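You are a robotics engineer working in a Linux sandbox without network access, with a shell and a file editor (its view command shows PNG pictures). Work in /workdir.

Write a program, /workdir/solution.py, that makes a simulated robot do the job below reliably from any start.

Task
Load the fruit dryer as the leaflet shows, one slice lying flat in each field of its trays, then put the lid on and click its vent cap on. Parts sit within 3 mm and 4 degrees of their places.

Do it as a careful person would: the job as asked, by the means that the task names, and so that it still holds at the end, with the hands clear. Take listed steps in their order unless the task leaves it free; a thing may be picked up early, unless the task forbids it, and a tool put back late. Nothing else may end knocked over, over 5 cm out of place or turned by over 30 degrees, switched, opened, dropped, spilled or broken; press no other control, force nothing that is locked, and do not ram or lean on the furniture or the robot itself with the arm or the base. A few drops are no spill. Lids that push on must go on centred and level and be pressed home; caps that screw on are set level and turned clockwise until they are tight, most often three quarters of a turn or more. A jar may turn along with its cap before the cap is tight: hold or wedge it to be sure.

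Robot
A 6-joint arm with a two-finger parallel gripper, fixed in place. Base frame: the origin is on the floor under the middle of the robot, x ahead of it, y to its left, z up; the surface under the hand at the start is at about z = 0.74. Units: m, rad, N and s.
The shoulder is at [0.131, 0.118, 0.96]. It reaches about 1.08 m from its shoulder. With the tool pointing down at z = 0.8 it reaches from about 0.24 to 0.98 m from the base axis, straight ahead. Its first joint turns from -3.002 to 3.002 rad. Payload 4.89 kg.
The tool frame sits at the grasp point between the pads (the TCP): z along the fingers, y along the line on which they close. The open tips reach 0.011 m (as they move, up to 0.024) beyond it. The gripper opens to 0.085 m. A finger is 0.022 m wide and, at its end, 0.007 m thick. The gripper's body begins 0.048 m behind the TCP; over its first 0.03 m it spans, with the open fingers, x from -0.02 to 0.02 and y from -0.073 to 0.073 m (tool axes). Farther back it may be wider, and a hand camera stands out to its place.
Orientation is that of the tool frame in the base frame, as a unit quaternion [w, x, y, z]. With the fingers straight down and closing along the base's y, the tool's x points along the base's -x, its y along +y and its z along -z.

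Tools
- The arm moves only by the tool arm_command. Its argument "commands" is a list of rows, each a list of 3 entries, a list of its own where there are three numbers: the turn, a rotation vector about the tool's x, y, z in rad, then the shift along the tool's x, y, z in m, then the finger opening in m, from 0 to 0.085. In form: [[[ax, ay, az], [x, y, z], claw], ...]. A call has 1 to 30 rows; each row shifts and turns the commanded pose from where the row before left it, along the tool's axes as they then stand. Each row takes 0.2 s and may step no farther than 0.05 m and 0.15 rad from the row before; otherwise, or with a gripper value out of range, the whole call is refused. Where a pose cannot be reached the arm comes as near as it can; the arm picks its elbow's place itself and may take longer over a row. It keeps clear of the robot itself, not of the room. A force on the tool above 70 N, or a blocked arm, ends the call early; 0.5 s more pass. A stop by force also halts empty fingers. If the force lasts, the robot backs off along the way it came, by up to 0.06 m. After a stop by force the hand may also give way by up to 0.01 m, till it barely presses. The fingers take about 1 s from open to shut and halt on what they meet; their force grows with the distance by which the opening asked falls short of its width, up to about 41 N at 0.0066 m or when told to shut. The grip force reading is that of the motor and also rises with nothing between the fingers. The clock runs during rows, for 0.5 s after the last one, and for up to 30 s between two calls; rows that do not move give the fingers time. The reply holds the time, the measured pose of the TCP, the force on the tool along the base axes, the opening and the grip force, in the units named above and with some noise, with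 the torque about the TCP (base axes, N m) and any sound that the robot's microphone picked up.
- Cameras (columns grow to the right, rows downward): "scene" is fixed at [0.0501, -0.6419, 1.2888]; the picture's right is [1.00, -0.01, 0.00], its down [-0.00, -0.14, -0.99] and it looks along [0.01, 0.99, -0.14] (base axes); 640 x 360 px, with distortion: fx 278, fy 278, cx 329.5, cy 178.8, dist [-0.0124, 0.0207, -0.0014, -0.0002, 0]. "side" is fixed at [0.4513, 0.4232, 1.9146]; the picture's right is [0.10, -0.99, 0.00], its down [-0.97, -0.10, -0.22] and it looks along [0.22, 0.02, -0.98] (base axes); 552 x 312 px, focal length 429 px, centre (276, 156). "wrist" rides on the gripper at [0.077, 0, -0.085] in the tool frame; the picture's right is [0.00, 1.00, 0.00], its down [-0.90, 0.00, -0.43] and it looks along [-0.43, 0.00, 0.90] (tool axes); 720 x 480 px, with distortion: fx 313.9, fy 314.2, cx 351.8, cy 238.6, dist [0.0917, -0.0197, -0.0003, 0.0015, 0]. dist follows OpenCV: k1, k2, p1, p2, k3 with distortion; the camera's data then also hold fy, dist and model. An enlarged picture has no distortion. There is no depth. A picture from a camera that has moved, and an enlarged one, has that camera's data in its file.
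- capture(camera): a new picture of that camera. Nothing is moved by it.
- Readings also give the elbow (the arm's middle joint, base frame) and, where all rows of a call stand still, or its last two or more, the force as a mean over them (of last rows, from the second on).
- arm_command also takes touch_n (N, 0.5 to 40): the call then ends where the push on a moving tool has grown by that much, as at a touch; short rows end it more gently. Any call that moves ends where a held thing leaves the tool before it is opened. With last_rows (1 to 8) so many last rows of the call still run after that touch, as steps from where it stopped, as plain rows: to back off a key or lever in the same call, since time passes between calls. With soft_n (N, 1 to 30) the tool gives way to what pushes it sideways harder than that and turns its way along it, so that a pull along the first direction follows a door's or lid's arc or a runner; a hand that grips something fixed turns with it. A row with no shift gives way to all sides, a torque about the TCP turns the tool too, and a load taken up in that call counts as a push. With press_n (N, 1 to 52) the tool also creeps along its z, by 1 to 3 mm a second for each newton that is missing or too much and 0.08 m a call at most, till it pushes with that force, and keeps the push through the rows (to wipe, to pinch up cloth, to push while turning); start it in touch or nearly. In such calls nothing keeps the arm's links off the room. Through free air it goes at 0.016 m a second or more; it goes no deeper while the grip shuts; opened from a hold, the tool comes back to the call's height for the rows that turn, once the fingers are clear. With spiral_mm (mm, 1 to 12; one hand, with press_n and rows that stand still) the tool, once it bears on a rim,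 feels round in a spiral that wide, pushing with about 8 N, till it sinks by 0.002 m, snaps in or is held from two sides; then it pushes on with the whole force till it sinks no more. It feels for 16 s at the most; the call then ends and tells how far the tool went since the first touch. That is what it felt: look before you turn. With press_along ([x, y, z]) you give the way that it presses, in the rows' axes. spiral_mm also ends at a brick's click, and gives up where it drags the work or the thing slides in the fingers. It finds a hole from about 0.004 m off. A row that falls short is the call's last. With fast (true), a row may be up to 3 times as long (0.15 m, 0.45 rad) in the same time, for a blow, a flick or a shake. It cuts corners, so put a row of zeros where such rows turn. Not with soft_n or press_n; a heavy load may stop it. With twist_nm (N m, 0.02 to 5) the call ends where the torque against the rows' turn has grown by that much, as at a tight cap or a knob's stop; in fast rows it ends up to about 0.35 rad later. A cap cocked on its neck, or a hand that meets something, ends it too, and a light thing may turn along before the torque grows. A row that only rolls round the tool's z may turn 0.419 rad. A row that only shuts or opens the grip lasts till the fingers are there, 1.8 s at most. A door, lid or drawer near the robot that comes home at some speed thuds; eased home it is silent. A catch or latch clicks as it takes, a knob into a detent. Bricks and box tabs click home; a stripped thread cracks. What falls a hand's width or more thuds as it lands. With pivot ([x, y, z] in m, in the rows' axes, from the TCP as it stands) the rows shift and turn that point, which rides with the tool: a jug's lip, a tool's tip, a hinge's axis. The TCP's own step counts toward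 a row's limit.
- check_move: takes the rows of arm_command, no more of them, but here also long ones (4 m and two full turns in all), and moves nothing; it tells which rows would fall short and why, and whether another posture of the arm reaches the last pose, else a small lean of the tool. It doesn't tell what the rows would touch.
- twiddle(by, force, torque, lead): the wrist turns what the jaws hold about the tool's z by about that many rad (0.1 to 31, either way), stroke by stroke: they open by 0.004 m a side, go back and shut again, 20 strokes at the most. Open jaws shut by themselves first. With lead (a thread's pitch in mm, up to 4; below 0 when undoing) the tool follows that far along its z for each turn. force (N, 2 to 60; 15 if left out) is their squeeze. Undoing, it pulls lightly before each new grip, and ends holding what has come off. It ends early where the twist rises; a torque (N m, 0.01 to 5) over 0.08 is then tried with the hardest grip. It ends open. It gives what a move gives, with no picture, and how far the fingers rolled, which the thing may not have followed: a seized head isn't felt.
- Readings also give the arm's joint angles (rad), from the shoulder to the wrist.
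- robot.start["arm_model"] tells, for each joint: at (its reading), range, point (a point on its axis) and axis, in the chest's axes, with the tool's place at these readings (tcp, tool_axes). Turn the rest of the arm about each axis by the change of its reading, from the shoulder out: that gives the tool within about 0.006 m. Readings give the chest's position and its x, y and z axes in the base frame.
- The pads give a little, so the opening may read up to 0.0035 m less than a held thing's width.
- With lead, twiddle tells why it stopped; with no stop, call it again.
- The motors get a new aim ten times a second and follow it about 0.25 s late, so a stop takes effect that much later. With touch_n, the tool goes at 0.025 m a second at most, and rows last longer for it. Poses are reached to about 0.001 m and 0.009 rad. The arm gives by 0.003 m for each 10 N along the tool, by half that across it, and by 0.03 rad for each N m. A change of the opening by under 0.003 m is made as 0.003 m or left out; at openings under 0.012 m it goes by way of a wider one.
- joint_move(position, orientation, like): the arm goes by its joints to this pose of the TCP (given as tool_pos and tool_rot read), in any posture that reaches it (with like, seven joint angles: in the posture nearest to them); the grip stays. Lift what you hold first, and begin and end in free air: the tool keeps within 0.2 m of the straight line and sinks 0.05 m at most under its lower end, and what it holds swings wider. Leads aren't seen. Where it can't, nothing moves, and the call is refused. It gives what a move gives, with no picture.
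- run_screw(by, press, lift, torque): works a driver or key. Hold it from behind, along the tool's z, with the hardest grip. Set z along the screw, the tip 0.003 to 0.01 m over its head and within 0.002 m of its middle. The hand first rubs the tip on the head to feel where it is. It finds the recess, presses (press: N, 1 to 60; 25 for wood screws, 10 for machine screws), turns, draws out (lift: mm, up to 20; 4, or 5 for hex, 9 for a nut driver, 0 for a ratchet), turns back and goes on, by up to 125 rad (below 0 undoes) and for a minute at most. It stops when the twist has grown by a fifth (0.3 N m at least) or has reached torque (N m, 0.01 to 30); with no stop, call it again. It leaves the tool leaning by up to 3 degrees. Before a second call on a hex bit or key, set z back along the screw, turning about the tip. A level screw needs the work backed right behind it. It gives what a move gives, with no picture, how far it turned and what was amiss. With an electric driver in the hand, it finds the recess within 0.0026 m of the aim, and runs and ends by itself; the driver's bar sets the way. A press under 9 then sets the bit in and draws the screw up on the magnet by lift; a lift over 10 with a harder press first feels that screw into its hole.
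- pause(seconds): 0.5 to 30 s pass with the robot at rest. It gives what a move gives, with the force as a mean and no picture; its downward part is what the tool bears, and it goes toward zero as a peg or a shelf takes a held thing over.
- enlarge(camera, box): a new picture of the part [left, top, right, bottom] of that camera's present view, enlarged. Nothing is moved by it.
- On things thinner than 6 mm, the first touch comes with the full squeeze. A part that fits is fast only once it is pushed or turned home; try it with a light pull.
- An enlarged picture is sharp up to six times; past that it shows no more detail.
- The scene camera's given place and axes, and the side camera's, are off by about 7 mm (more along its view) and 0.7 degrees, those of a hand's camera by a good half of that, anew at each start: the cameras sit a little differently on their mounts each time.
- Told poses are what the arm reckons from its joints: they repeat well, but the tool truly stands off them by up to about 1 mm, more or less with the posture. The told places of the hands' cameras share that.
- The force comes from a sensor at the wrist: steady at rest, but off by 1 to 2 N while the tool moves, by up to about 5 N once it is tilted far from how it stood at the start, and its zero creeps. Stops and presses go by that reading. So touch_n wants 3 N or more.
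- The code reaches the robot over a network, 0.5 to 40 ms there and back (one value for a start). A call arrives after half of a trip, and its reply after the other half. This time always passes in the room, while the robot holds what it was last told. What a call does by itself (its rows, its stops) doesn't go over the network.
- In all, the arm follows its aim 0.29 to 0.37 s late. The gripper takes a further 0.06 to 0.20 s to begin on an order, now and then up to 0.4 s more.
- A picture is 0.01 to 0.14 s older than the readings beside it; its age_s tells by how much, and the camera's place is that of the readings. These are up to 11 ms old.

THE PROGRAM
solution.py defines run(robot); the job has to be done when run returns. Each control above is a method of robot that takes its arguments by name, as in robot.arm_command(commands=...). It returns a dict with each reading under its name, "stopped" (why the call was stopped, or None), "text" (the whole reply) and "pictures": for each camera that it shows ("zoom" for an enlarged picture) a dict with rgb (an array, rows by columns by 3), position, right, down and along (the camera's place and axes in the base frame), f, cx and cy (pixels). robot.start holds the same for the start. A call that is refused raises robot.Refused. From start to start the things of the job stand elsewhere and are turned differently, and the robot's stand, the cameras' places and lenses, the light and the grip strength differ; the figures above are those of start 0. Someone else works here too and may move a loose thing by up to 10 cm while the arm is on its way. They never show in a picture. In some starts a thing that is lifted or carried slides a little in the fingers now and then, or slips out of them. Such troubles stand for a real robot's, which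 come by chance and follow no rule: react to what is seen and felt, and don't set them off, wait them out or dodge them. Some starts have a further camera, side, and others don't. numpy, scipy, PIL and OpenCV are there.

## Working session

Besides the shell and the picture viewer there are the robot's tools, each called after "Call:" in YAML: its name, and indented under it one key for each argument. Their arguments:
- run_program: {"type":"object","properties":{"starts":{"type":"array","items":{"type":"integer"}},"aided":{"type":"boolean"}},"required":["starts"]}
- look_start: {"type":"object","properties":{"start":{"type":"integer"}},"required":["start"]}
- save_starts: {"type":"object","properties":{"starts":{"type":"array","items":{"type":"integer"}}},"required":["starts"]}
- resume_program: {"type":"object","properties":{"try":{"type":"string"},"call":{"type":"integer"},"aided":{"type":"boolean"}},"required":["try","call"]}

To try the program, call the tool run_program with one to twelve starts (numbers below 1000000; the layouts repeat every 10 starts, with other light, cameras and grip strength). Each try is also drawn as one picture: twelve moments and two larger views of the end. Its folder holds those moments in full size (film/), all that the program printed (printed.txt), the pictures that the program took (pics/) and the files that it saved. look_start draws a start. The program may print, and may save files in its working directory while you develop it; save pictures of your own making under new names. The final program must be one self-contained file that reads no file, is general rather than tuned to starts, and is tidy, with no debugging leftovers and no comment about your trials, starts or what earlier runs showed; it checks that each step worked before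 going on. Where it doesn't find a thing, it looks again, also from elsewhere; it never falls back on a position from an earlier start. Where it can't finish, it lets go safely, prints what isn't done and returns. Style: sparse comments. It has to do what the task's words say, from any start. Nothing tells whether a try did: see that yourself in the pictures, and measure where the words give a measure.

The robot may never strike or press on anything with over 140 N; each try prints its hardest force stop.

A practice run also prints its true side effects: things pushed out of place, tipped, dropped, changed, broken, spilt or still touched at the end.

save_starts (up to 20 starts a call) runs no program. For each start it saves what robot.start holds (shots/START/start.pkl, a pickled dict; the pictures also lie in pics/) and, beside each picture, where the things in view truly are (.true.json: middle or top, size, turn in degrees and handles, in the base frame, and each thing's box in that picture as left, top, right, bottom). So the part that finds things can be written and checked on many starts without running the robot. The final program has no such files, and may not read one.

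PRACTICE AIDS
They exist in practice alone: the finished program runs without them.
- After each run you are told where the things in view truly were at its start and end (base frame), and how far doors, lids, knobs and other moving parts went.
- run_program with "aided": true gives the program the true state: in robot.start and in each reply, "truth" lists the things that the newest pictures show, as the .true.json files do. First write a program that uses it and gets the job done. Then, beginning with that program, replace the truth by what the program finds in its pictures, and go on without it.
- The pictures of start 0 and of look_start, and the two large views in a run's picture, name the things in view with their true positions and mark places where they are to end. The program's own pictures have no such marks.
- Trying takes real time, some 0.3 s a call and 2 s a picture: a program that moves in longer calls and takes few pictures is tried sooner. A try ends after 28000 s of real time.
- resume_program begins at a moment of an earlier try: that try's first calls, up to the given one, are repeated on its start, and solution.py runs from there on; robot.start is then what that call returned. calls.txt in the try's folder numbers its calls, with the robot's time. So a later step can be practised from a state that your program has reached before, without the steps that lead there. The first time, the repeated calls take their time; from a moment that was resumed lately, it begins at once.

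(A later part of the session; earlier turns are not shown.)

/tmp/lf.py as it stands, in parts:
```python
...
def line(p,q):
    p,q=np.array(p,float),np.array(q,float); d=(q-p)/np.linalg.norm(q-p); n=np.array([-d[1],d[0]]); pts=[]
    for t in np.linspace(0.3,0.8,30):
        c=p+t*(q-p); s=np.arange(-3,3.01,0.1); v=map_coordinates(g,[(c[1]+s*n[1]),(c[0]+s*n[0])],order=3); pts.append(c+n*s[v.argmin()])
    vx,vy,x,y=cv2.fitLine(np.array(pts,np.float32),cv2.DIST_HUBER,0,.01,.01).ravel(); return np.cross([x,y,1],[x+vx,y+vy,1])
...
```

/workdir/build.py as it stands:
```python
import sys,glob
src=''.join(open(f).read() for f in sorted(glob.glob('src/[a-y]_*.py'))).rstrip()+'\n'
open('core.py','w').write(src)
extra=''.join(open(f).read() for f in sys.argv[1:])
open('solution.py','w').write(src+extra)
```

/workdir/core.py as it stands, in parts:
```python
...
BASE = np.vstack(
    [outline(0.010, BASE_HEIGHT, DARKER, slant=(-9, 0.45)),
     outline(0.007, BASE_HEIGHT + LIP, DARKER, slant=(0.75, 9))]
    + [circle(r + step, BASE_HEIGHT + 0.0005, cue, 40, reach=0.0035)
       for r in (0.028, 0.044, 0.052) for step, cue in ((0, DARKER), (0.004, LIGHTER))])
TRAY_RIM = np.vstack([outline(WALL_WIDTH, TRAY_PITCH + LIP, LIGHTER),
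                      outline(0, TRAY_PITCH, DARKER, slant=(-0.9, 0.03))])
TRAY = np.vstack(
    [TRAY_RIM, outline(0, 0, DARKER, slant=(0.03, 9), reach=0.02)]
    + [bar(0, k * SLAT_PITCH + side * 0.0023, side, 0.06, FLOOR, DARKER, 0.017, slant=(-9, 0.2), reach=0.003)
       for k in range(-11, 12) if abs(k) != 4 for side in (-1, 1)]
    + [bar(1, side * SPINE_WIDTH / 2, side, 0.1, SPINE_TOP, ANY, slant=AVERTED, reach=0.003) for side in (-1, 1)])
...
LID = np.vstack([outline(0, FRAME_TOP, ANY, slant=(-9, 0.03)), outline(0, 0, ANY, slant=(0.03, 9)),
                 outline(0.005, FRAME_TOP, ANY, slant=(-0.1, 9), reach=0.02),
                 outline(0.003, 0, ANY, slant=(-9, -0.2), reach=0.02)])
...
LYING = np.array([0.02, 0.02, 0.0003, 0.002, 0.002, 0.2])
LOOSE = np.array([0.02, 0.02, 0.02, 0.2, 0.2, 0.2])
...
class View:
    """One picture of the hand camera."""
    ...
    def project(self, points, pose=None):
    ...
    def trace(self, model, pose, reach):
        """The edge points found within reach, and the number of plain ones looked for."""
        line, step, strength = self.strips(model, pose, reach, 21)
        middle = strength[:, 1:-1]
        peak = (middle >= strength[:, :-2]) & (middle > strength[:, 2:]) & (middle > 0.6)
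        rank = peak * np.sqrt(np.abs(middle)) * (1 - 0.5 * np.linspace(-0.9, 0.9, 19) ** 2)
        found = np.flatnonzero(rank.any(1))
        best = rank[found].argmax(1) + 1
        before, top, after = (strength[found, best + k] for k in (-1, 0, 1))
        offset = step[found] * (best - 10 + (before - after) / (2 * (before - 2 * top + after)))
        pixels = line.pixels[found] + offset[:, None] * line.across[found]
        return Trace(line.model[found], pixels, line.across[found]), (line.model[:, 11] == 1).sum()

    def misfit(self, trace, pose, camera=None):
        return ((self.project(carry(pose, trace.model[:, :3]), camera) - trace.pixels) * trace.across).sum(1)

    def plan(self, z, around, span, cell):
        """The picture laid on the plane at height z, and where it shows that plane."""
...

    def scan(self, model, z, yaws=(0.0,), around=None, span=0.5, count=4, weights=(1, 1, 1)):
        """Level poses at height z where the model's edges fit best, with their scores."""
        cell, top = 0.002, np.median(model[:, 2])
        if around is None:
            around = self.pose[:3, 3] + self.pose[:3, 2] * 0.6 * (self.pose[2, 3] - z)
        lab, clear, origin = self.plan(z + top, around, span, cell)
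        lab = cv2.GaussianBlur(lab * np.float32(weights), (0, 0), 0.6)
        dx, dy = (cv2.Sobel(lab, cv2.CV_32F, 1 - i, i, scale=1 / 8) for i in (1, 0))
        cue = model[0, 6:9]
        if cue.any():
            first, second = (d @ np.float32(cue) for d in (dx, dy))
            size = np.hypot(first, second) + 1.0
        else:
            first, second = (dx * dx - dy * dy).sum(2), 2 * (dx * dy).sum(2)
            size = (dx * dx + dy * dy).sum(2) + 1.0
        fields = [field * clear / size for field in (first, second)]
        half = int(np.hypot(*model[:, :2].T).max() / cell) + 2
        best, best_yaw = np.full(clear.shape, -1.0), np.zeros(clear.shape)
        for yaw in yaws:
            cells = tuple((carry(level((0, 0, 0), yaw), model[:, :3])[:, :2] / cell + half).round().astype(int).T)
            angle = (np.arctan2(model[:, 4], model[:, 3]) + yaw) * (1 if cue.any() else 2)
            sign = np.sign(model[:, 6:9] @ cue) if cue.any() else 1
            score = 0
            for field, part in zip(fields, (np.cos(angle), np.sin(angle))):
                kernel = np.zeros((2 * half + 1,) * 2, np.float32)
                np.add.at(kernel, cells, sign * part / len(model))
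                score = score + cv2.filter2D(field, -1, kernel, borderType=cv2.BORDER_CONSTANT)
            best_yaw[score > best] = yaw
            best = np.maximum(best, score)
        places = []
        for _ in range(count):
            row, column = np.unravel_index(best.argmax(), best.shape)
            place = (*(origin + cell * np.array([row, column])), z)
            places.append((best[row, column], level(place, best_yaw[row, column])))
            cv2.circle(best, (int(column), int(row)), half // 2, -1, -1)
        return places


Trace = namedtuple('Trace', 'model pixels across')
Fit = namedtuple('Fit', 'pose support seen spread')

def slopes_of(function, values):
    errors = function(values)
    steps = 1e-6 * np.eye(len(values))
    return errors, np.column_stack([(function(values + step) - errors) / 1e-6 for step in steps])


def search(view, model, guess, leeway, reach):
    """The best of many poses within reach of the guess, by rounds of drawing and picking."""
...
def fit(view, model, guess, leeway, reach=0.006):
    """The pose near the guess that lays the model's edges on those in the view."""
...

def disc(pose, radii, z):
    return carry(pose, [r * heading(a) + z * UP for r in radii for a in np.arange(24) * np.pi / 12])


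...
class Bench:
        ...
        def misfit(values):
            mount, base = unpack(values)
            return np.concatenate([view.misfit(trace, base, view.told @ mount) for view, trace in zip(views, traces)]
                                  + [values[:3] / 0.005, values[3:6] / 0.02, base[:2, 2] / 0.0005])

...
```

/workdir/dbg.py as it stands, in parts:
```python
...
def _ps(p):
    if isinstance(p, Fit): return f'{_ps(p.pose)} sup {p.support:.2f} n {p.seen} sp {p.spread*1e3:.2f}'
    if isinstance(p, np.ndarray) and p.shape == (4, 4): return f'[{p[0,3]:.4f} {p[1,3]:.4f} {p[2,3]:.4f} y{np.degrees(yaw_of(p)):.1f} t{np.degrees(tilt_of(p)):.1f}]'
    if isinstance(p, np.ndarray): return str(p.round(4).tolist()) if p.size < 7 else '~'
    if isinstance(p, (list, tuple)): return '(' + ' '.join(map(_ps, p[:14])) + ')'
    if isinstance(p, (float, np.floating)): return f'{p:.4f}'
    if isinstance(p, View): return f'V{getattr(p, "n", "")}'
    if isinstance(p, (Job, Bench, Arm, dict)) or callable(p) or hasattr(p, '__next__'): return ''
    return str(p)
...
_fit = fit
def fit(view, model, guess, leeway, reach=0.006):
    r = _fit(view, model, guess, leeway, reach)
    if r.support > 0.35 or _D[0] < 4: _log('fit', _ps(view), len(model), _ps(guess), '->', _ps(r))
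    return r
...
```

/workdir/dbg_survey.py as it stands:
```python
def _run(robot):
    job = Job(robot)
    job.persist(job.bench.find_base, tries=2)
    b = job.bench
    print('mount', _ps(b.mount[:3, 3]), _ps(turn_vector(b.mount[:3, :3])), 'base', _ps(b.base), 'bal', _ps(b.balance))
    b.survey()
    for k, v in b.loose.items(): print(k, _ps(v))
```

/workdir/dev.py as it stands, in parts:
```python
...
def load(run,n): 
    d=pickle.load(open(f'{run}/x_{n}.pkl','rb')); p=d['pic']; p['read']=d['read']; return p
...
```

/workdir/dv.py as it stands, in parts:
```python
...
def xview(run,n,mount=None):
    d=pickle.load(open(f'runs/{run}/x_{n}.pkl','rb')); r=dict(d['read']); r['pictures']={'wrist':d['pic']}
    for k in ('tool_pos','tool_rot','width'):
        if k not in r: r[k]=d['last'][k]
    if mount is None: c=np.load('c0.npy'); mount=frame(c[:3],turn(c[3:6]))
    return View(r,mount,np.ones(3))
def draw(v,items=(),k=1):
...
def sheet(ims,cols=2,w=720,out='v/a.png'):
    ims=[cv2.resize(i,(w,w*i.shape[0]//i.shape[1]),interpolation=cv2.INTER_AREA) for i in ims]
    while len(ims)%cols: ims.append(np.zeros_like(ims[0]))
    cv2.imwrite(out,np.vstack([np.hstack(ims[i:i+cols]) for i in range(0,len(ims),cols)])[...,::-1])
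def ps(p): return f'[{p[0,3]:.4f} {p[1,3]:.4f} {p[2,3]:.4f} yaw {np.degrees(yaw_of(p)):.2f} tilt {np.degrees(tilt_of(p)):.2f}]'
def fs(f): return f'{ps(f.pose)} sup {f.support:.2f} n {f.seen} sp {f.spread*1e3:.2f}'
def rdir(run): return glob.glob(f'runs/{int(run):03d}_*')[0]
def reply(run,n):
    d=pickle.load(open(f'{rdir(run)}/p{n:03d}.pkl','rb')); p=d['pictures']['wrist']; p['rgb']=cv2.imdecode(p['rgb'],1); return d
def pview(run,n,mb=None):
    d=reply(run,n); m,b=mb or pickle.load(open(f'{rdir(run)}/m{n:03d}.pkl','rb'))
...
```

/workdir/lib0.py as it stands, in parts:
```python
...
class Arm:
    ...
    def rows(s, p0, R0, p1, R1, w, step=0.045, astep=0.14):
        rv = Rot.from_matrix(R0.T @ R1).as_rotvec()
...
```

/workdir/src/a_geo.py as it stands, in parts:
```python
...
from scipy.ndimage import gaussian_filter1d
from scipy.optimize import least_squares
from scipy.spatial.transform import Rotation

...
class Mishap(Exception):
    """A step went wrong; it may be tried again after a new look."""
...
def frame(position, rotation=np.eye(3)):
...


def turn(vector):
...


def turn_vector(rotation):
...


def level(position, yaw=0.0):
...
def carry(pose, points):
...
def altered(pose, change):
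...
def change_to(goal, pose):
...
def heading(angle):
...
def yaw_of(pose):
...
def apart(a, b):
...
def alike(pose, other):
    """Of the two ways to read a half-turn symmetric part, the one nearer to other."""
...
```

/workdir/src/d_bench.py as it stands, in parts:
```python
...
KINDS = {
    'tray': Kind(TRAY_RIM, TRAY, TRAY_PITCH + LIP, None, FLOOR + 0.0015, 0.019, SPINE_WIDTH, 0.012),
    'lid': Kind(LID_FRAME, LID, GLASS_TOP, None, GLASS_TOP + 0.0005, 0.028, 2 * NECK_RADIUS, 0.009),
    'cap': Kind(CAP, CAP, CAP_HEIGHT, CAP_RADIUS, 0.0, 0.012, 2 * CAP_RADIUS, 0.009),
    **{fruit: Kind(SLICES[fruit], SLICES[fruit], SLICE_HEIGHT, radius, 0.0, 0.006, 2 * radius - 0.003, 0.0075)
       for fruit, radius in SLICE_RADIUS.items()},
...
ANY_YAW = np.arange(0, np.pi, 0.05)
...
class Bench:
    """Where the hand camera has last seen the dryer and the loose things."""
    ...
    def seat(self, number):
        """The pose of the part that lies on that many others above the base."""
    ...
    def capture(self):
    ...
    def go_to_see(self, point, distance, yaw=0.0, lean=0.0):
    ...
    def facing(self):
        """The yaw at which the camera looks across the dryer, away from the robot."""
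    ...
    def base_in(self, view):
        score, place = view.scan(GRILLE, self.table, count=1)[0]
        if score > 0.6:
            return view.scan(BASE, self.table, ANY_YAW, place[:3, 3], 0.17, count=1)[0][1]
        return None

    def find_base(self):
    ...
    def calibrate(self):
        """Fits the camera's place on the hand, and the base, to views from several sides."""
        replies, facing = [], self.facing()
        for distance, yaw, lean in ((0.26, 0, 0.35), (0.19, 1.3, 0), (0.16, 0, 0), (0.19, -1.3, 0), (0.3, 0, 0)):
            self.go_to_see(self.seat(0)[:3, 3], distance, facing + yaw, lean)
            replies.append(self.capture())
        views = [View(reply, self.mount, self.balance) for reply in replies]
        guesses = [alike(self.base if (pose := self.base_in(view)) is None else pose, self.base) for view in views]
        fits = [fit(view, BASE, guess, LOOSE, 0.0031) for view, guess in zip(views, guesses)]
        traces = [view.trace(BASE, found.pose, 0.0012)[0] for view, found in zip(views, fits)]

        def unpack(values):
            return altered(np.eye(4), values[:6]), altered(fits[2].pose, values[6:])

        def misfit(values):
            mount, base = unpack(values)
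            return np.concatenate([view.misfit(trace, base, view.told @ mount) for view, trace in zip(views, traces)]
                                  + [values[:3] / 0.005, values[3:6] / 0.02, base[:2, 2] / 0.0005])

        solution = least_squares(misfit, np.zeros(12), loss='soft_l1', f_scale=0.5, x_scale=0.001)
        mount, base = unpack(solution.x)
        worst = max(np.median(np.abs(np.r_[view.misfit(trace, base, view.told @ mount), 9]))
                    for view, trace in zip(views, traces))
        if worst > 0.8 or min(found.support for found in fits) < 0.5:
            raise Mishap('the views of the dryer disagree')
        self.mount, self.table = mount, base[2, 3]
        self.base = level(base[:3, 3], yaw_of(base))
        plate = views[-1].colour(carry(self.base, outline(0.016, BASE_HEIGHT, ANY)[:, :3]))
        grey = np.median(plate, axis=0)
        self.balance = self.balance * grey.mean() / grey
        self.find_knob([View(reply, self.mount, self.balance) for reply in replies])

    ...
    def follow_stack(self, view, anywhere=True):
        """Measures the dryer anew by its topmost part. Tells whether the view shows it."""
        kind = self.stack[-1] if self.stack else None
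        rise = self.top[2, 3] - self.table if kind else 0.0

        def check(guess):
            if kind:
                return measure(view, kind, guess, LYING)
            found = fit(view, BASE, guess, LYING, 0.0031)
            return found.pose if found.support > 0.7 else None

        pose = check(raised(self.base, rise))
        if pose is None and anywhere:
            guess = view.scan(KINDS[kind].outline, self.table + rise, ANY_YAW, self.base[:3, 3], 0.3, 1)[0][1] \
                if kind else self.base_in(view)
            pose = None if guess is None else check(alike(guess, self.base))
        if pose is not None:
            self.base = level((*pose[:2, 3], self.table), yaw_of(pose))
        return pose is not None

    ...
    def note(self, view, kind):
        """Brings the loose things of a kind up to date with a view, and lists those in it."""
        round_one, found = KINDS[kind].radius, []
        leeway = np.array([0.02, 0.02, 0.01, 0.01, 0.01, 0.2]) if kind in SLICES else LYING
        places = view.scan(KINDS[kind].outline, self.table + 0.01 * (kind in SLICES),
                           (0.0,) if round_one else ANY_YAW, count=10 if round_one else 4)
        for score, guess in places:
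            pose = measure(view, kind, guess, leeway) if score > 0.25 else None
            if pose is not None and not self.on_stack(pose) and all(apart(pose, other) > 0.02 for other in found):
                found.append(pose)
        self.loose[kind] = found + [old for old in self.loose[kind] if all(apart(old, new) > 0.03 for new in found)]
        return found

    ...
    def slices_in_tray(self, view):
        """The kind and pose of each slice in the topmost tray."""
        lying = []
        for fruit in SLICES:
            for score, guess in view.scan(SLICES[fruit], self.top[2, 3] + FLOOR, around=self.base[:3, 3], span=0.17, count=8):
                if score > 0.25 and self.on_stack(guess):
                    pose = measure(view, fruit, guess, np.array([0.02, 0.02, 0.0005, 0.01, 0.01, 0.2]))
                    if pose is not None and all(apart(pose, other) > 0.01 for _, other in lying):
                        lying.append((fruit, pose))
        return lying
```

View /workdir/v/a.png

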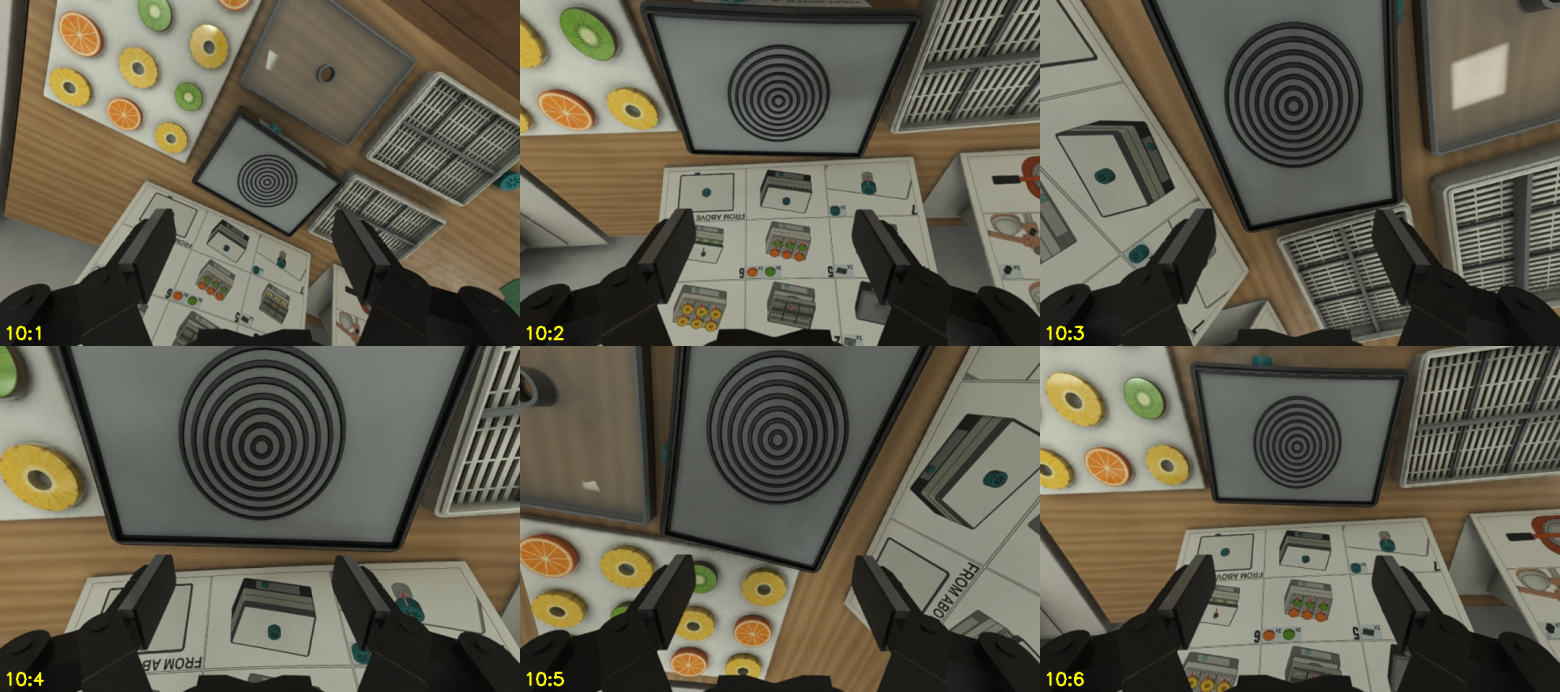

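```bash
cd /workdir; python - <<'E'
s=open('src/d_bench.py').read()
a=s.index("        guesses = [alike("); b=s.index("        traces = [view.trace(BASE")
s=s[:a]+'''        fits = [fit(view, BASE, self.base, np.array([0.01, 0.01, 0.006, 0.02, 0.02, 0.04]), 0.014) for view in views]
'''+s[b:]
s=s.replace('''            return view.scan(BASE, self.table, ANY_YAW, place[:3, 3], 0.17, count=1)[0][1]''','''            return view.scan(BASE, self.table, ANY_YAW, place[:3, 3], 0.008, count=1)[0][1]''')
s=s.replace("self.base[:3, 3], 0.3, 1)","self.base[:3, 3], 0.16, 1)")
s=s.replace("around=self.base[:3, 3], span=0.17, count=8","around=self.base[:3, 3], within=0.13, count=8")
open('src/d_bench.py','w').write(s)
s=open('src/b_vis.py').read()
s=s.replace("around=None, span=0.5, count=4, weights=(1, 1, 1)):","around=None, within=0.4, count=4):")
s=s.replace('''        lab, clear, origin = self.plan(z + top, around, span, cell)
        lab = cv2.GaussianBlur(lab * np.float32(weights), (0, 0), 0.6)''','''        half = int(np.hypot(*model[:, :2].T).max() / cell) + 2
        lab, clear, origin = self.plan(z + top, around, within + half * cell, cell)
        lab = cv2.GaussianBlur(lab, (0, 0), 0.6)''')
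s=s.replace('''        half = int(np.hypot(*model[:, :2].T).max() / cell) + 2
        best, best_yaw''','''        best, best_yaw''')
s=s.replace('''        places = []
''','''        best[:half] = best[-half:] = best[:, :half] = best[:, -half:] = -1
        places = []
''')
open('src/b_vis.py','w').write(s)
E
python build.py; cat > t2.py <<'E'
from dv import *
class FA:
    def reaches(s,*a): return True
    def drawn_in(s,p): return p
    def travel(s,*a): pass
def fake(run,first):
    b=Bench(None,FA()); it=iter(range(first,999)); b.capture=lambda: reply(run,next(it)); return b
if __name__=='__main__':
    of=core.fit
    def f2(*a,**k):
        r=of(*a,**k); print(fs(r)); return r
    core.fit=f2
    for first in (1,7):
        b=fake(10,first); t=time.time(); b.find_base(); print(b.mount[:3,3],turn_vector(b.mount[:3,:3]),ps(b.base),b.balance,time.time()-t)
    print(np.load('c0.npy'))
    v=pview(10,1,(b.mount,b.balance))
    for k in KINDS:
        t=time.time(); r=b.note(v,k); print(k,[ps(p) for p in r],time.time()-t)
E
python t2.py
```

```text
[0.7693 0.4493 0.7355 yaw 84.22 tilt 0.43] sup 1.00 n 220 sp 0.27
[0.7692 0.4496 0.7356 yaw 84.25 tilt 0.21] sup 1.00 n 155 sp 0.20
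[0.7688 0.4497 0.7355 yaw 84.24 tilt 0.40] sup 1.00 n 143 sp 0.14
[0.7686 0.4500 0.7353 yaw 84.14 tilt 0.15] sup 1.00 n 149 sp 0.21
[0.7681 0.4496 0.7352 yaw 84.22 tilt 0.25] sup 1.00 n 220 sp 0.37
[-0.0001  0.0002 -0.0035] [-0.0069  0.0023 -0.0004] [0.7690 0.4500 0.7389 yaw -95.70 tilt 0.00] [1.0091 0.9683 1.0242] 1.288764476776123
[0.7695 0.4494 0.7353 yaw 84.24 tilt 0.42] sup 1.00 n 220 sp 0.27
[0.7693 0.4494 0.7354 yaw 84.26 tilt 0.21] sup 1.00 n 155 sp 0.20
[0.7689 0.4497 0.7357 yaw 84.21 tilt 0.41] sup 1.00 n 144 sp 0.14
[0.7689 0.4502 0.7356 yaw 84.15 tilt 0.16] sup 1.00 n 150 sp 0.21
[0.7680 0.4491 0.7354 yaw 84.26 tilt 0.25] sup 1.00 n 220 sp 0.37
[-0.0009  0.0002 -0.0036] [-0.0081  0.0094 -0.0123] [0.7692 0.4499 0.7393 yaw -94.91 tilt 0.00] [1.0108 0.9693 1.0214] 0.9146182537078857
[-0.0008  0.0003 -0.0046 -0.0079  0.0066 -0.0118  0.    ]
[0.5602 0.7110 0.7392 yaw 91.88 tilt 0.03] sup 0.88 n 324 sp 0.40
[0.5612 0.6802 0.7390 yaw 91.83 tilt 0.08] sup 0.69 n 350 sp 0.36
[0.7601 0.7180 0.7392 yaw 91.53 tilt 0.05] sup 0.78 n 169 sp 0.37
[0.5631 0.6236 0.7393 yaw 91.88 tilt 0.06] sup 0.64 n 374 sp 0.31
[0.5628 0.6327 0.7393 yaw 91.85 tilt 0.10] sup 0.67 n 374 sp 0.30
[0.7421 0.1833 0.7390 yaw 89.90 tilt 0.03] sup 0.45 n 338 sp 0.24
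tray ['[0.5602 0.7110 0.7392 yaw 91.88 tilt 0.03]', '[0.7601 0.7180 0.7392 yaw 91.53 tilt 0.05]', '[0.5628 0.6327 0.7393 yaw 91.85 tilt 0.10]'] 1.603569746017456
[0.5638 0.4404 0.7394 yaw 90.63 tilt 0.07] sup 0.71 n 207 sp 0.15
[0.5624 0.5495 0.7392 yaw 92.64 tilt 0.04] sup 0.45 n 244 sp 0.31
[0.7487 0.1756 0.7392 yaw 89.92 tilt 0.02] sup 0.53 n 234 sp 0.25
lid ['[0.5638 0.4404 0.7394 yaw 90.63 tilt 0.07]'] 1.619328498840332
[0.7108 0.2572 0.7393 yaw 0.00 tilt 0.01] sup 0.57 n 60 sp 0.19
[0.8115 0.1271 0.7393 yaw -0.00 tilt 0.00] sup 0.37 n 59 sp 0.31
[0.8143 0.2124 0.7392 yaw -0.00 tilt 0.01] sup 0.25 n 60 sp 0.38
[0.7567 0.0769 0.7393 yaw -0.00 tilt 0.00] sup 0.28 n 60 sp 0.30
[0.6285 0.1739 0.7393 yaw 0.00 tilt 0.01] sup 0.73 n 45 sp 0.17
[0.5661 0.4406 0.7392 yaw 0.00 tilt 0.00] sup 0.25 n 60 sp 0.37
[1.0113 0.5818 0.7393 yaw 0.00 tilt 0.01] sup 0.20 n 60 sp 0.77
[0.8482 0.3462 0.7393 yaw 0.00 tilt 0.01] sup 0.40 n 60 sp 0.37
[0.9592 0.6236 0.7392 yaw 0.00 tilt 0.00] sup 0.23 n 60 sp 0.74
[0.5028 0.5392 0.7393 yaw -0.00 tilt 0.00] sup 0.25 n 60 sp 0.32
cap [] 0.28711724281311035
[0.7935 0.0933 0.7495 yaw -0.00 tilt 0.23] sup 1.00 n 60 sp 1.16
[0.7942 0.2609 0.7489 yaw 0.00 tilt 0.16] sup 1.00 n 60 sp 0.83
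[0.7095 0.1777 0.7508 yaw -0.00 tilt 0.22] sup 1.00 n 60 sp 0.65
[0.6252 0.2623 0.7555 yaw 0.00 tilt 0.13] sup 1.00 n 60 sp 0.25
[0.7129 0.0859 0.7371 yaw 0.00 tilt 0.38] sup 1.00 n 60 sp 1.05
[0.8009 0.1712 0.7341 yaw 0.00 tilt 0.65] sup 0.97 n 60 sp 1.11
[0.8682 0.6106 0.7534 yaw -0.00 tilt 0.10] sup 0.50 n 60 sp 3.09
[0.6722 0.5570 0.7579 yaw 0.00 tilt 0.11] sup 0.30 n 60 sp 1.66
[0.7064 0.2611 0.7392 yaw -0.00 tilt 0.06] sup 0.22 n 60 sp 3.42
[0.8717 0.6317 0.7498 yaw -0.00 tilt 0.17] sup 0.33 n 60 sp 3.75
pineapple ['[0.7935 0.0933 0.7495 yaw -0.00 tilt 0.23]', '[0.7942 0.2609 0.7489 yaw 0.00 tilt 0.16]', '[0.7095 0.1777 0.7508 yaw -0.00 tilt 0.22]', '[0.6252 0.2623 0.7555 yaw 0.00 tilt 0.13]'] 0.2268078327178955
[0.7881 0.2631 0.7621 yaw 0.00 tilt 0.11] sup 1.00 n 60 sp 0.81
[0.7875 0.1009 0.7626 yaw 0.00 tilt 0.26] sup 1.00 n 60 sp 1.12
[0.7061 0.1825 0.7639 yaw -0.00 tilt 0.16] sup 1.00 n 60 sp 0.63
[0.7927 0.1778 0.7522 yaw 0.00 tilt 0.37] sup 0.87 n 60 sp 1.04
[0.7085 0.0960 0.7546 yaw 0.00 tilt 0.16] sup 1.00 n 60 sp 1.00
[0.6245 0.2646 0.7693 yaw 0.00 tilt 0.11] sup 1.00 n 60 sp 0.25
[0.8673 0.6080 0.7553 yaw 0.00 tilt 0.15] sup 0.43 n 60 sp 3.24
[0.6719 0.5523 0.7629 yaw 0.00 tilt 0.19] sup 0.32 n 60 sp 1.66
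[0.9219 0.6932 0.7448 yaw 0.00 tilt 0.12] sup 0.47 n 60 sp 4.26
[0.8663 0.6298 0.7571 yaw -0.00 tilt 0.24] sup 0.35 n 60 sp 3.71
orange ['[0.7927 0.1778 0.7522 yaw 0.00 tilt 0.37]', '[0.7085 0.0960 0.7546 yaw 0.00 tilt 0.16]'] 0.21123790740966797
[0.7125 0.2596 0.7405 yaw 0.00 tilt 0.18] sup 1.00 n 60 sp 0.58
[0.7648 0.2004 0.8125 yaw 0.00 tilt 0.51] sup 1.00 n 60 sp 0.87
[0.6262 0.1746 0.7428 yaw -0.00 tilt 0.08] sup 1.00 n 39 sp 0.92
[0.6930 0.1307 0.8147 yaw 0.00 tilt 0.30] sup 0.88 n 60 sp 0.81
[0.6246 0.2726 0.8084 yaw 0.00 tilt 0.21] sup 0.45 n 60 sp 0.32
[0.7839 0.2602 0.7732 yaw -0.00 tilt 0.35] sup 0.33 n 60 sp 4.35
[0.7839 0.1122 0.7788 yaw 0.00 tilt 0.76] sup 0.32 n 60 sp 5.66
[0.7033 0.1934 0.7871 yaw 0.00 tilt 0.53] sup 0.33 n 60 sp 3.27
[0.6285 0.2603 0.7684 yaw -0.00 tilt 0.05] sup 0.33 n 60 sp 1.05
[0.6912 0.2021 0.8196 yaw 0.00 tilt 0.70] sup 0.52 n 60 sp 1.94
kiwi ['[0.7125 0.2596 0.7405 yaw 0.00 tilt 0.18]', '[0.6262 0.1746 0.7428 yaw -0.00 tilt 0.08]'] 0.21754169464111328
```

```bash
cd /workdir; cat > t3.py <<'E'
from dv import *
c=np.load('c0.npy'); mb=(frame(c[:3],turn(c[3:6])),np.ones(3))
for n in (1,7):
    v=pview(10,n,mb); d=reply(10,n); p=d['pictures']['wrist']
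    print({k:p[k] for k in p if k!='rgb'}, d['tool_pos'],d['tool_rot'], d['taken'])
    print(np.linalg.inv(v.tool)@v.told)
    print(fs(fit(v,TRAY,level((0.564,0.706,0.74),np.radians(91)),LYING,0.01)))
    print(fs(fit(v,LID,level((0.568,0.44,0.74),np.radians(90)),LYING,0.01)))
    print(fs(fit(v,BASE,level((0.769,0.45,0.74),np.radians(85)),LYING,0.01)))
for n in (2,3,4,5,6,8,9,10,11,12):
    v=pview(10,n,mb); print(n,fs(fit(v,BASE,level((0.769,0.45,0.74),np.radians(85)),LOOSE,0.01)), reply(10,n)['pictures']['wrist']['age_s'])
E
python t3.py
```

```text
{'position': array([0.6057, 0.3306, 1.165 ]), 'right': array([-0.4824,  0.876 , -0.0003]), 'down': array([0.7899, 0.4351, 0.4321]), 'along': array([ 0.3786,  0.2082, -0.9018]), 'f': 313.9, 'cx': 351.8, 'cy': 238.6, 'fy': 314.2, 'dist': array([ 0.0917, -0.0197, -0.0003,  0.0015,  0.    ]), 'model': 'radial', 'age_s': 0.102} [0.6723, 0.3678, 1.0805] [0.001, -0.25, 0.968, 0.0] 
[[-0.0021 -0.9027 -0.4303  0.0761]
 [ 1.     -0.002  -0.0007 -0.0003]
 [-0.0002 -0.4303  0.9027 -0.0846]
 [ 0.      0.      0.      1.    ]]
[0.5610 0.7099 0.7399 yaw 91.81 tilt 0.03] sup 0.88 n 322 sp 0.40
[0.5670 0.4395 0.7399 yaw 90.52 tilt 0.04] sup 0.85 n 210 sp 0.16
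[0.7686 0.4500 0.7401 yaw 84.98 tilt 0.05] sup 1.00 n 220 sp 0.23
{'position': array([0.6055, 0.3309, 1.165 ]), 'right': array([-0.4785,  0.8781,  0.0004]), 'down': array([0.7921, 0.4315, 0.4318]), 'along': array([ 0.379 ,  0.2069, -0.902 ]), 'f': 313.9, 'cx': 351.8, 'cy': 238.6, 'fy': 314.2, 'dist': array([ 0.0917, -0.0197, -0.0003,  0.0015,  0.    ]), 'model': 'radial', 'age_s': 0.111} [0.6726, 0.3676, 1.0805] [0.001, -0.247, 0.969, 0.0] 
[[-0.0002 -0.9028 -0.43    0.0763]
 [ 1.     -0.0006  0.0007 -0.0001]
 [-0.0009 -0.43    0.9028 -0.0846]
 [ 0.      0.      0.      1.    ]]
[0.5604 0.7104 0.7399 yaw 91.80 tilt 0.04] sup 0.88 n 321 sp 0.40
[0.5665 0.4398 0.7400 yaw 90.61 tilt 0.04] sup 0.84 n 209 sp 0.16
[0.7681 0.4504 0.7401 yaw 84.98 tilt 0.05] sup 1.00 n 220 sp 0.23
2 [0.7684 0.4491 0.7400 yaw 84.96 tilt 0.16] sup 1.00 n 220 sp 0.28 0.118
3 [0.7695 0.4498 0.7402 yaw 85.02 tilt 0.24] sup 1.00 n 155 sp 0.21 0.099
4 [0.7688 0.4494 0.7400 yaw 85.01 tilt 0.07] sup 1.00 n 143 sp 0.14 0.108
5 [0.7683 0.4497 0.7398 yaw 84.91 tilt 0.40] sup 1.00 n 149 sp 0.21 0.106
6 [0.7689 0.4496 0.7399 yaw 85.00 tilt 0.17] sup 1.00 n 220 sp 0.39 0.114
8 [0.7686 0.4492 0.7397 yaw 84.98 tilt 0.15] sup 1.00 n 220 sp 0.28 0.107
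9 [0.7696 0.4496 0.7400 yaw 85.03 tilt 0.25] sup 1.00 n 155 sp 0.21 0.115
10 [0.7689 0.4494 0.7403 yaw 84.98 tilt 0.05] sup 1.00 n 144 sp 0.14 0.1
11 [0.7687 0.4499 0.7401 yaw 84.92 tilt 0.39] sup 1.00 n 150 sp 0.21 0.098
12 [0.7688 0.4491 0.7401 yaw 85.03 tilt 0.18] sup 1.00 n 220 sp 0.39 0.097
```

```bash
cd /workdir; cat > t3.py <<'E'
from dv import *
c=np.load('c0.npy'); mb=(frame(c[:3],turn(c[3:6])),np.ones(3))
v=pview(10,1,mb)
T=level((0.5638,0.706,0.74),np.radians(90.7))
f=fit(v,TRAY,T,LYING,0.01)
a=draw(v,[(TRAY_RIM,T),(TRAY_RIM,level((0.7635,0.7155,0.74),np.radians(91)))],4)[300:1500,1680:]
b=draw(v,[(TRAY_RIM,f.pose)],4)[300:1500,1680:]
sheet([a,b],2,950)
E
python t3.py
```

```text
(no output)
```

View /workdir/v/a.png

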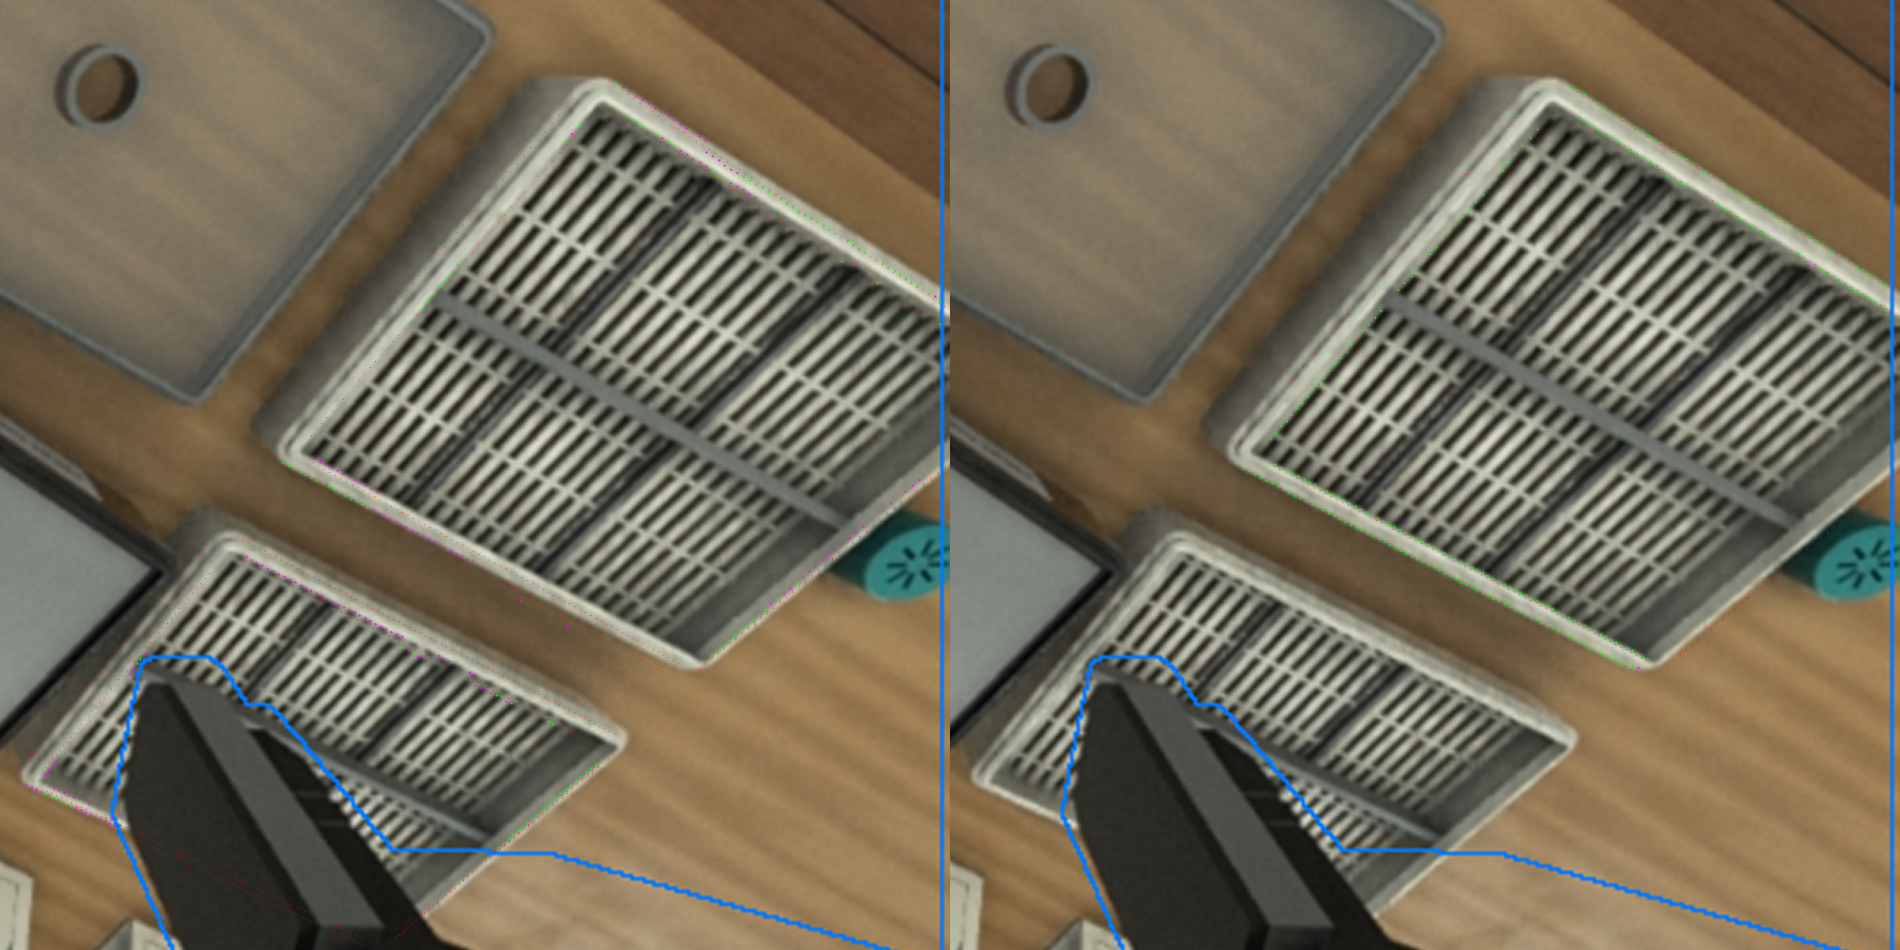

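```bash
cd /workdir; cat > t3.py <<'E'
from dv import *
c=np.load('c0.npy'); mb=(frame(c[:3],turn(c[3:6])),np.ones(3))
B=level((0.7688,0.4496,0.74),np.radians(85))
vs=[(f'10:{n}',pview(10,n,mb)) for n in range(1,13)]
for run in ('003_start0','004_start0'):
    for f in sorted(glob.glob(f'runs/{run}/x_*.pkl')):
        n=f.split('x_')[-1][:-4]
        if '_' in n or 'leaf' in n: continue
        vs.append((n,xview(run,n)))
use=[]
for n,v in vs:
    f=fit(v,BASE,B,np.array([0.01, 0.01, 0.006, 0.02, 0.02, 0.04]),0.008)
    if f.support>0.9 and f.seen>100:
        print(n,fs(f),v.project(carry(B,[0,0,.058])).round()); use.append((n,v,v.trace(BASE,f.pose,0.0012)[0]))
f0=use[0][1].focal.copy(); c0=use[0][1].centre.copy(); d0=np.array(use[0][1].dist)
for free in (0,1):
    def mis(x,split=False):
        m=altered(np.eye(4),x[:6]); b=altered(B,x[6:12]*[1,1,1,0,0,1]); out=[]
        for n,v,t in use:
            v.focal=f0*(1+x[12]*free); v.centre=c0+x[13:15]*300*free; v.dist=d0+np.array([x[15],x[16],0,0,0])*free
            out.append(v.misfit(t,b,v.told@m))
        return out if split else np.concatenate(out+[x*1])
    r=least_squares(mis,np.zeros(17),loss='soft_l1',f_scale=.5,x_scale=1e-3)
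    print(r.x,r.cost); print([ (u[0],round(float(np.sqrt(np.mean(np.minimum(e**2,9)))),2)) for u,e in zip(use,mis(r.x,True))])
    v=use[0][1]; v.pose=v.told@altered(np.eye(4),r.x[:6])
    print(fs(fit(v,TRAY,level((0.564,0.706,0.74),np.radians(91)),LYING,0.01)))
E
python t3.py
```

```text
10:1 [0.7692 0.4504 0.7397 yaw 85.07 tilt 0.57] sup 1.00 n 220 sp 0.81 [369. 252.]
10:2 [0.7684 0.4491 0.7400 yaw 84.96 tilt 0.15] sup 1.00 n 220 sp 0.27 [358. 141.]
10:3 [0.7695 0.4498 0.7402 yaw 85.02 tilt 0.24] sup 1.00 n 155 sp 0.20 [352. 147.]
10:4 [0.7688 0.4494 0.7400 yaw 85.01 tilt 0.07] sup 1.00 n 143 sp 0.14 [362. 140.]
10:5 [0.7683 0.4497 0.7398 yaw 84.91 tilt 0.39] sup 1.00 n 149 sp 0.21 [357. 131.]
10:6 [0.7689 0.4496 0.7399 yaw 85.00 tilt 0.16] sup 1.00 n 220 sp 0.37 [356. 140.]
10:7 [0.7687 0.4508 0.7396 yaw 85.07 tilt 0.56] sup 1.00 n 220 sp 0.81 [369. 253.]
10:8 [0.7686 0.4492 0.7397 yaw 84.98 tilt 0.15] sup 1.00 n 220 sp 0.27 [358. 141.]
10:9 [0.7696 0.4496 0.7400 yaw 85.03 tilt 0.24] sup 1.00 n 155 sp 0.20 [351. 147.]
10:10 [0.7689 0.4494 0.7403 yaw 84.98 tilt 0.05] sup 1.00 n 144 sp 0.14 [362. 142.]
10:11 [0.7687 0.4499 0.7401 yaw 84.92 tilt 0.37] sup 1.00 n 150 sp 0.21 [357. 133.]
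10:12 [0.7688 0.4491 0.7401 yaw 85.03 tilt 0.15] sup 1.00 n 220 sp 0.37 [357. 139.]
base [0.7686 0.4500 0.7394 yaw 85.03 tilt 0.02] sup 1.00 n 182 sp 0.25 [351. 268.]
lid [0.7677 0.4510 0.7406 yaw 84.93 tilt 0.24] sup 1.00 n 130 sp 0.56 [359. 457.]
over [0.7689 0.4517 0.7410 yaw 85.01 tilt 0.40] sup 1.00 n 153 sp 0.64 [372. 292.]
baseA [0.7687 0.4497 0.7403 yaw 85.01 tilt 0.01] sup 1.00 n 208 sp 0.22 [350. 208.]
baseB [0.7692 0.4499 0.7405 yaw 84.97 tilt 0.21] sup 1.00 n 220 sp 0.26 [344. 211.]
baseC [0.7690 0.4495 0.7398 yaw 84.97 tilt 0.40] sup 0.99 n 222 sp 0.54 [334. 255.]
lidA [0.7688 0.4508 0.7403 yaw 84.87 tilt 0.16] sup 1.00 n 101 sp 0.60 [359. 445.]
[-0.0002  0.0003 -0.0038 -0.0075  0.0041 -0.0054  0.0002  0.0003 -0.0008  0.      0.     -0.0068  0.      0.      0.      0.      0.    ] 556.1076647567211
[('10:1', 0.28), ('10:2', 0.39), ('10:3', 0.43), ('10:4', 0.47), ('10:5', 0.39), ('10:6', 0.34), ('10:7', 0.32), ('10:8', 0.37), ('10:9', 0.4), ('10:10', 0.52), ('10:11', 0.48), ('10:12', 0.41), ('base', 0.68), ('lid', 0.62), ('over', 0.67), ('baseA', 0.37), ('baseB', 0.39), ('baseC', 0.33), ('lidA', 0.38)]
[0.5635 0.7106 0.7398 yaw 91.44 tilt 0.04] sup 0.86 n 322 sp 0.40
[-0.0002  0.0003 -0.0041 -0.007   0.0041 -0.0054  0.0003  0.0003 -0.0007  0.      0.     -0.0068  0.0033 -0.0001 -0.0007 -0.0102  0.0135] 537.142602994385
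[('10:1', 0.28), ('10:2', 0.38), ('10:3', 0.41), ('10:4', 0.44), ('10:5', 0.37), ('10:6', 0.34), ('10:7', 0.31), ('10:8', 0.35), ('10:9', 0.38), ('10:10', 0.49), ('10:11', 0.47), ('10:12', 0.41), ('base', 0.7), ('lid', 0.65), ('over', 0.62), ('baseA', 0.38), ('baseB', 0.39), ('baseC', 0.33), ('lidA', 0.37)]
[0.5640 0.7149 0.7396 yaw 91.35 tilt 0.06] sup 0.49 n 317 sp 0.32
```

```bash
cd /workdir; python - <<'E'
s=open('src/b_vis.py').read()
a=s.index("def fit(view"); b=s.index("def disc(")
s=s[:a]+'''def solve(misfit, values, leeway, softnesses):
    """Least squares in pixels that heeds errors less the more they exceed the softness."""
    for softness in softnesses:
        errors, slopes = slopes_of(misfit, values)
        weighted = slopes.T * min(4.0, 200 / len(errors)) / (1 + (errors / softness) ** 2)
        information = weighted @ slopes + np.diag(leeway ** -2.0)
        values = values - np.linalg.solve(information, weighted @ errors + values / leeway ** 2)
    return values, np.linalg.inv(information)


def fit(view, model, guess, leeway, reach=0.006):
    """The pose near the guess that lays the model's edges on those in the view."""
    change = change_to(search(view, model, guess, leeway, reach) if reach > 0.003 else guess, guess)
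    for reach in (0.003, 0.002, 0.0012):
        trace, sought = view.trace(model, altered(guess, change), reach)
        if min(len(trace.model), len(sought)) < 8:
            return Fit(guess, 0.0, np.inf)
        change, variance = solve(lambda values: view.misfit(trace, altered(guess, values)), change, leeway,
                                 np.maximum(reach * np.array([600, 400, 250, 250]), 0.6))
    pose = altered(guess, change)
    met = trace.model[(np.abs(view.misfit(trace, pose)) < 1) & (trace.model[:, 11] == 1)]
    met, sought = ((rows[:, 3:5] @ [(1, -1, 0, 0), (0, 0, 1, -1)] > 0.7).sum(0) for rows in (met, sought))
    weakest = min(met[sought >= 8] / sought[sought >= 8], default=0)
    return Fit(pose, (2 * met.sum() / sought.sum() + weakest) / 3, np.sqrt(np.linalg.eigvalsh(variance[:2, :2]).max()))


'''+s[b:]
s=s.replace("Fit = namedtuple('Fit', 'pose support seen spread')","Fit = namedtuple('Fit', 'pose support spread')")
s=s.replace('''line.across[found]), (line.model[:, 11] == 1).sum()''','''line.across[found]), line.model[line.model[:, 11] == 1]''')
s=s.replace('and the number of plain ones looked for','and the plain ones looked for')
s=s.replace("slant=(-9, 0.2), reach=0.003)","slant=(-9, 0.2), reach=0.02)")
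open('src/b_vis.py','w').write(s)
s=open('src/a_geo.py').read()
s=s.replace("from scipy.optimize import least_squares\n","")
open('src/a_geo.py','w').write(s)
s=open('src/d_bench.py').read()
a=s.index("        replies, facing = []"); b=s.index("        plate = views[-1]")
s=s[:a]+'''        replies, facing = [], self.facing()
        for aside, distance, yaw, lean in ((0, 0.19, 1.3, 0), (0.16, 0.27, 0, 0), (0, 0.26, 0, 0.35),
                                           (-0.16, 0.27, 0, 0), (0, 0.19, -1.3, 0), (0, 0.19, 0, 0), (0, 0.3, 0, 0)):
            self.go_to_see(self.seat(0)[:3, 3] + aside * heading(facing + np.pi / 2), distance, facing + yaw, lean)
            replies.append(self.capture())
        views = [View(reply, np.eye(4), self.balance) for reply in replies]
        fits = [fit(view, BASE, self.base, np.array([0.01, 0.01, 0.006, 0.02, 0.02, 0.04]), 0.014) for view in views]
        if min(found.support for found in fits) < 0.6:
            raise Mishap('the dryer is not where it was')
        traces = [view.trace(BASE, found.pose, 0.0012)[0] for view, found in zip(views, fits)]

        def misfits(values):
            mount, base = altered(np.eye(4), values[:6]), altered(self.base, values[6:])
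            return [view.misfit(trace, base, view.told @ mount) for view, trace in zip(views, traces)]

        leeway = np.r_[[0.005] * 3, [0.015] * 3, [0.02] * 3, 0.0005, 0.0005, 0.1]
        values, _ = solve(lambda values: np.concatenate(misfits(values)), np.zeros(12), leeway, (30, 10, 3, 1, 1, 1))
        if max(np.median(np.abs(errors)) for errors in misfits(values)) > 0.9:
            raise Mishap('the views of the dryer disagree')
        self.mount, self.table = altered(np.eye(4), values[:6]), self.table + values[8]
        self.base = level(self.base[:3, 3] + values[6:9], yaw_of(self.base) + values[11])
'''+s[b:]
s=s.replace("all(apart(pose, other) > 0.02 for other in found)","all(apart(pose, other) > spacing for other in found)")
s=s.replace("all(apart(old, new) > 0.03 for new in found)","all(apart(old, new) > spacing for new in found)")
s=s.replace("        round_one, found = KINDS[kind].radius, []\n","        round_one, found = KINDS[kind].radius, []\n        spacing = 0.03 if round_one else 0.14\n")
open('src/d_bench.py','w').write(s)
for f in ('dv.py','dbg.py'):
    s=open(f).read()
    s=s.replace(" n {f.seen}","").replace(" n {p.seen}","")
    open(f,'w').write(s)
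E
python build.py dbg.py dbg_survey.py; python -c "import core"
```

```text
(no output)
```

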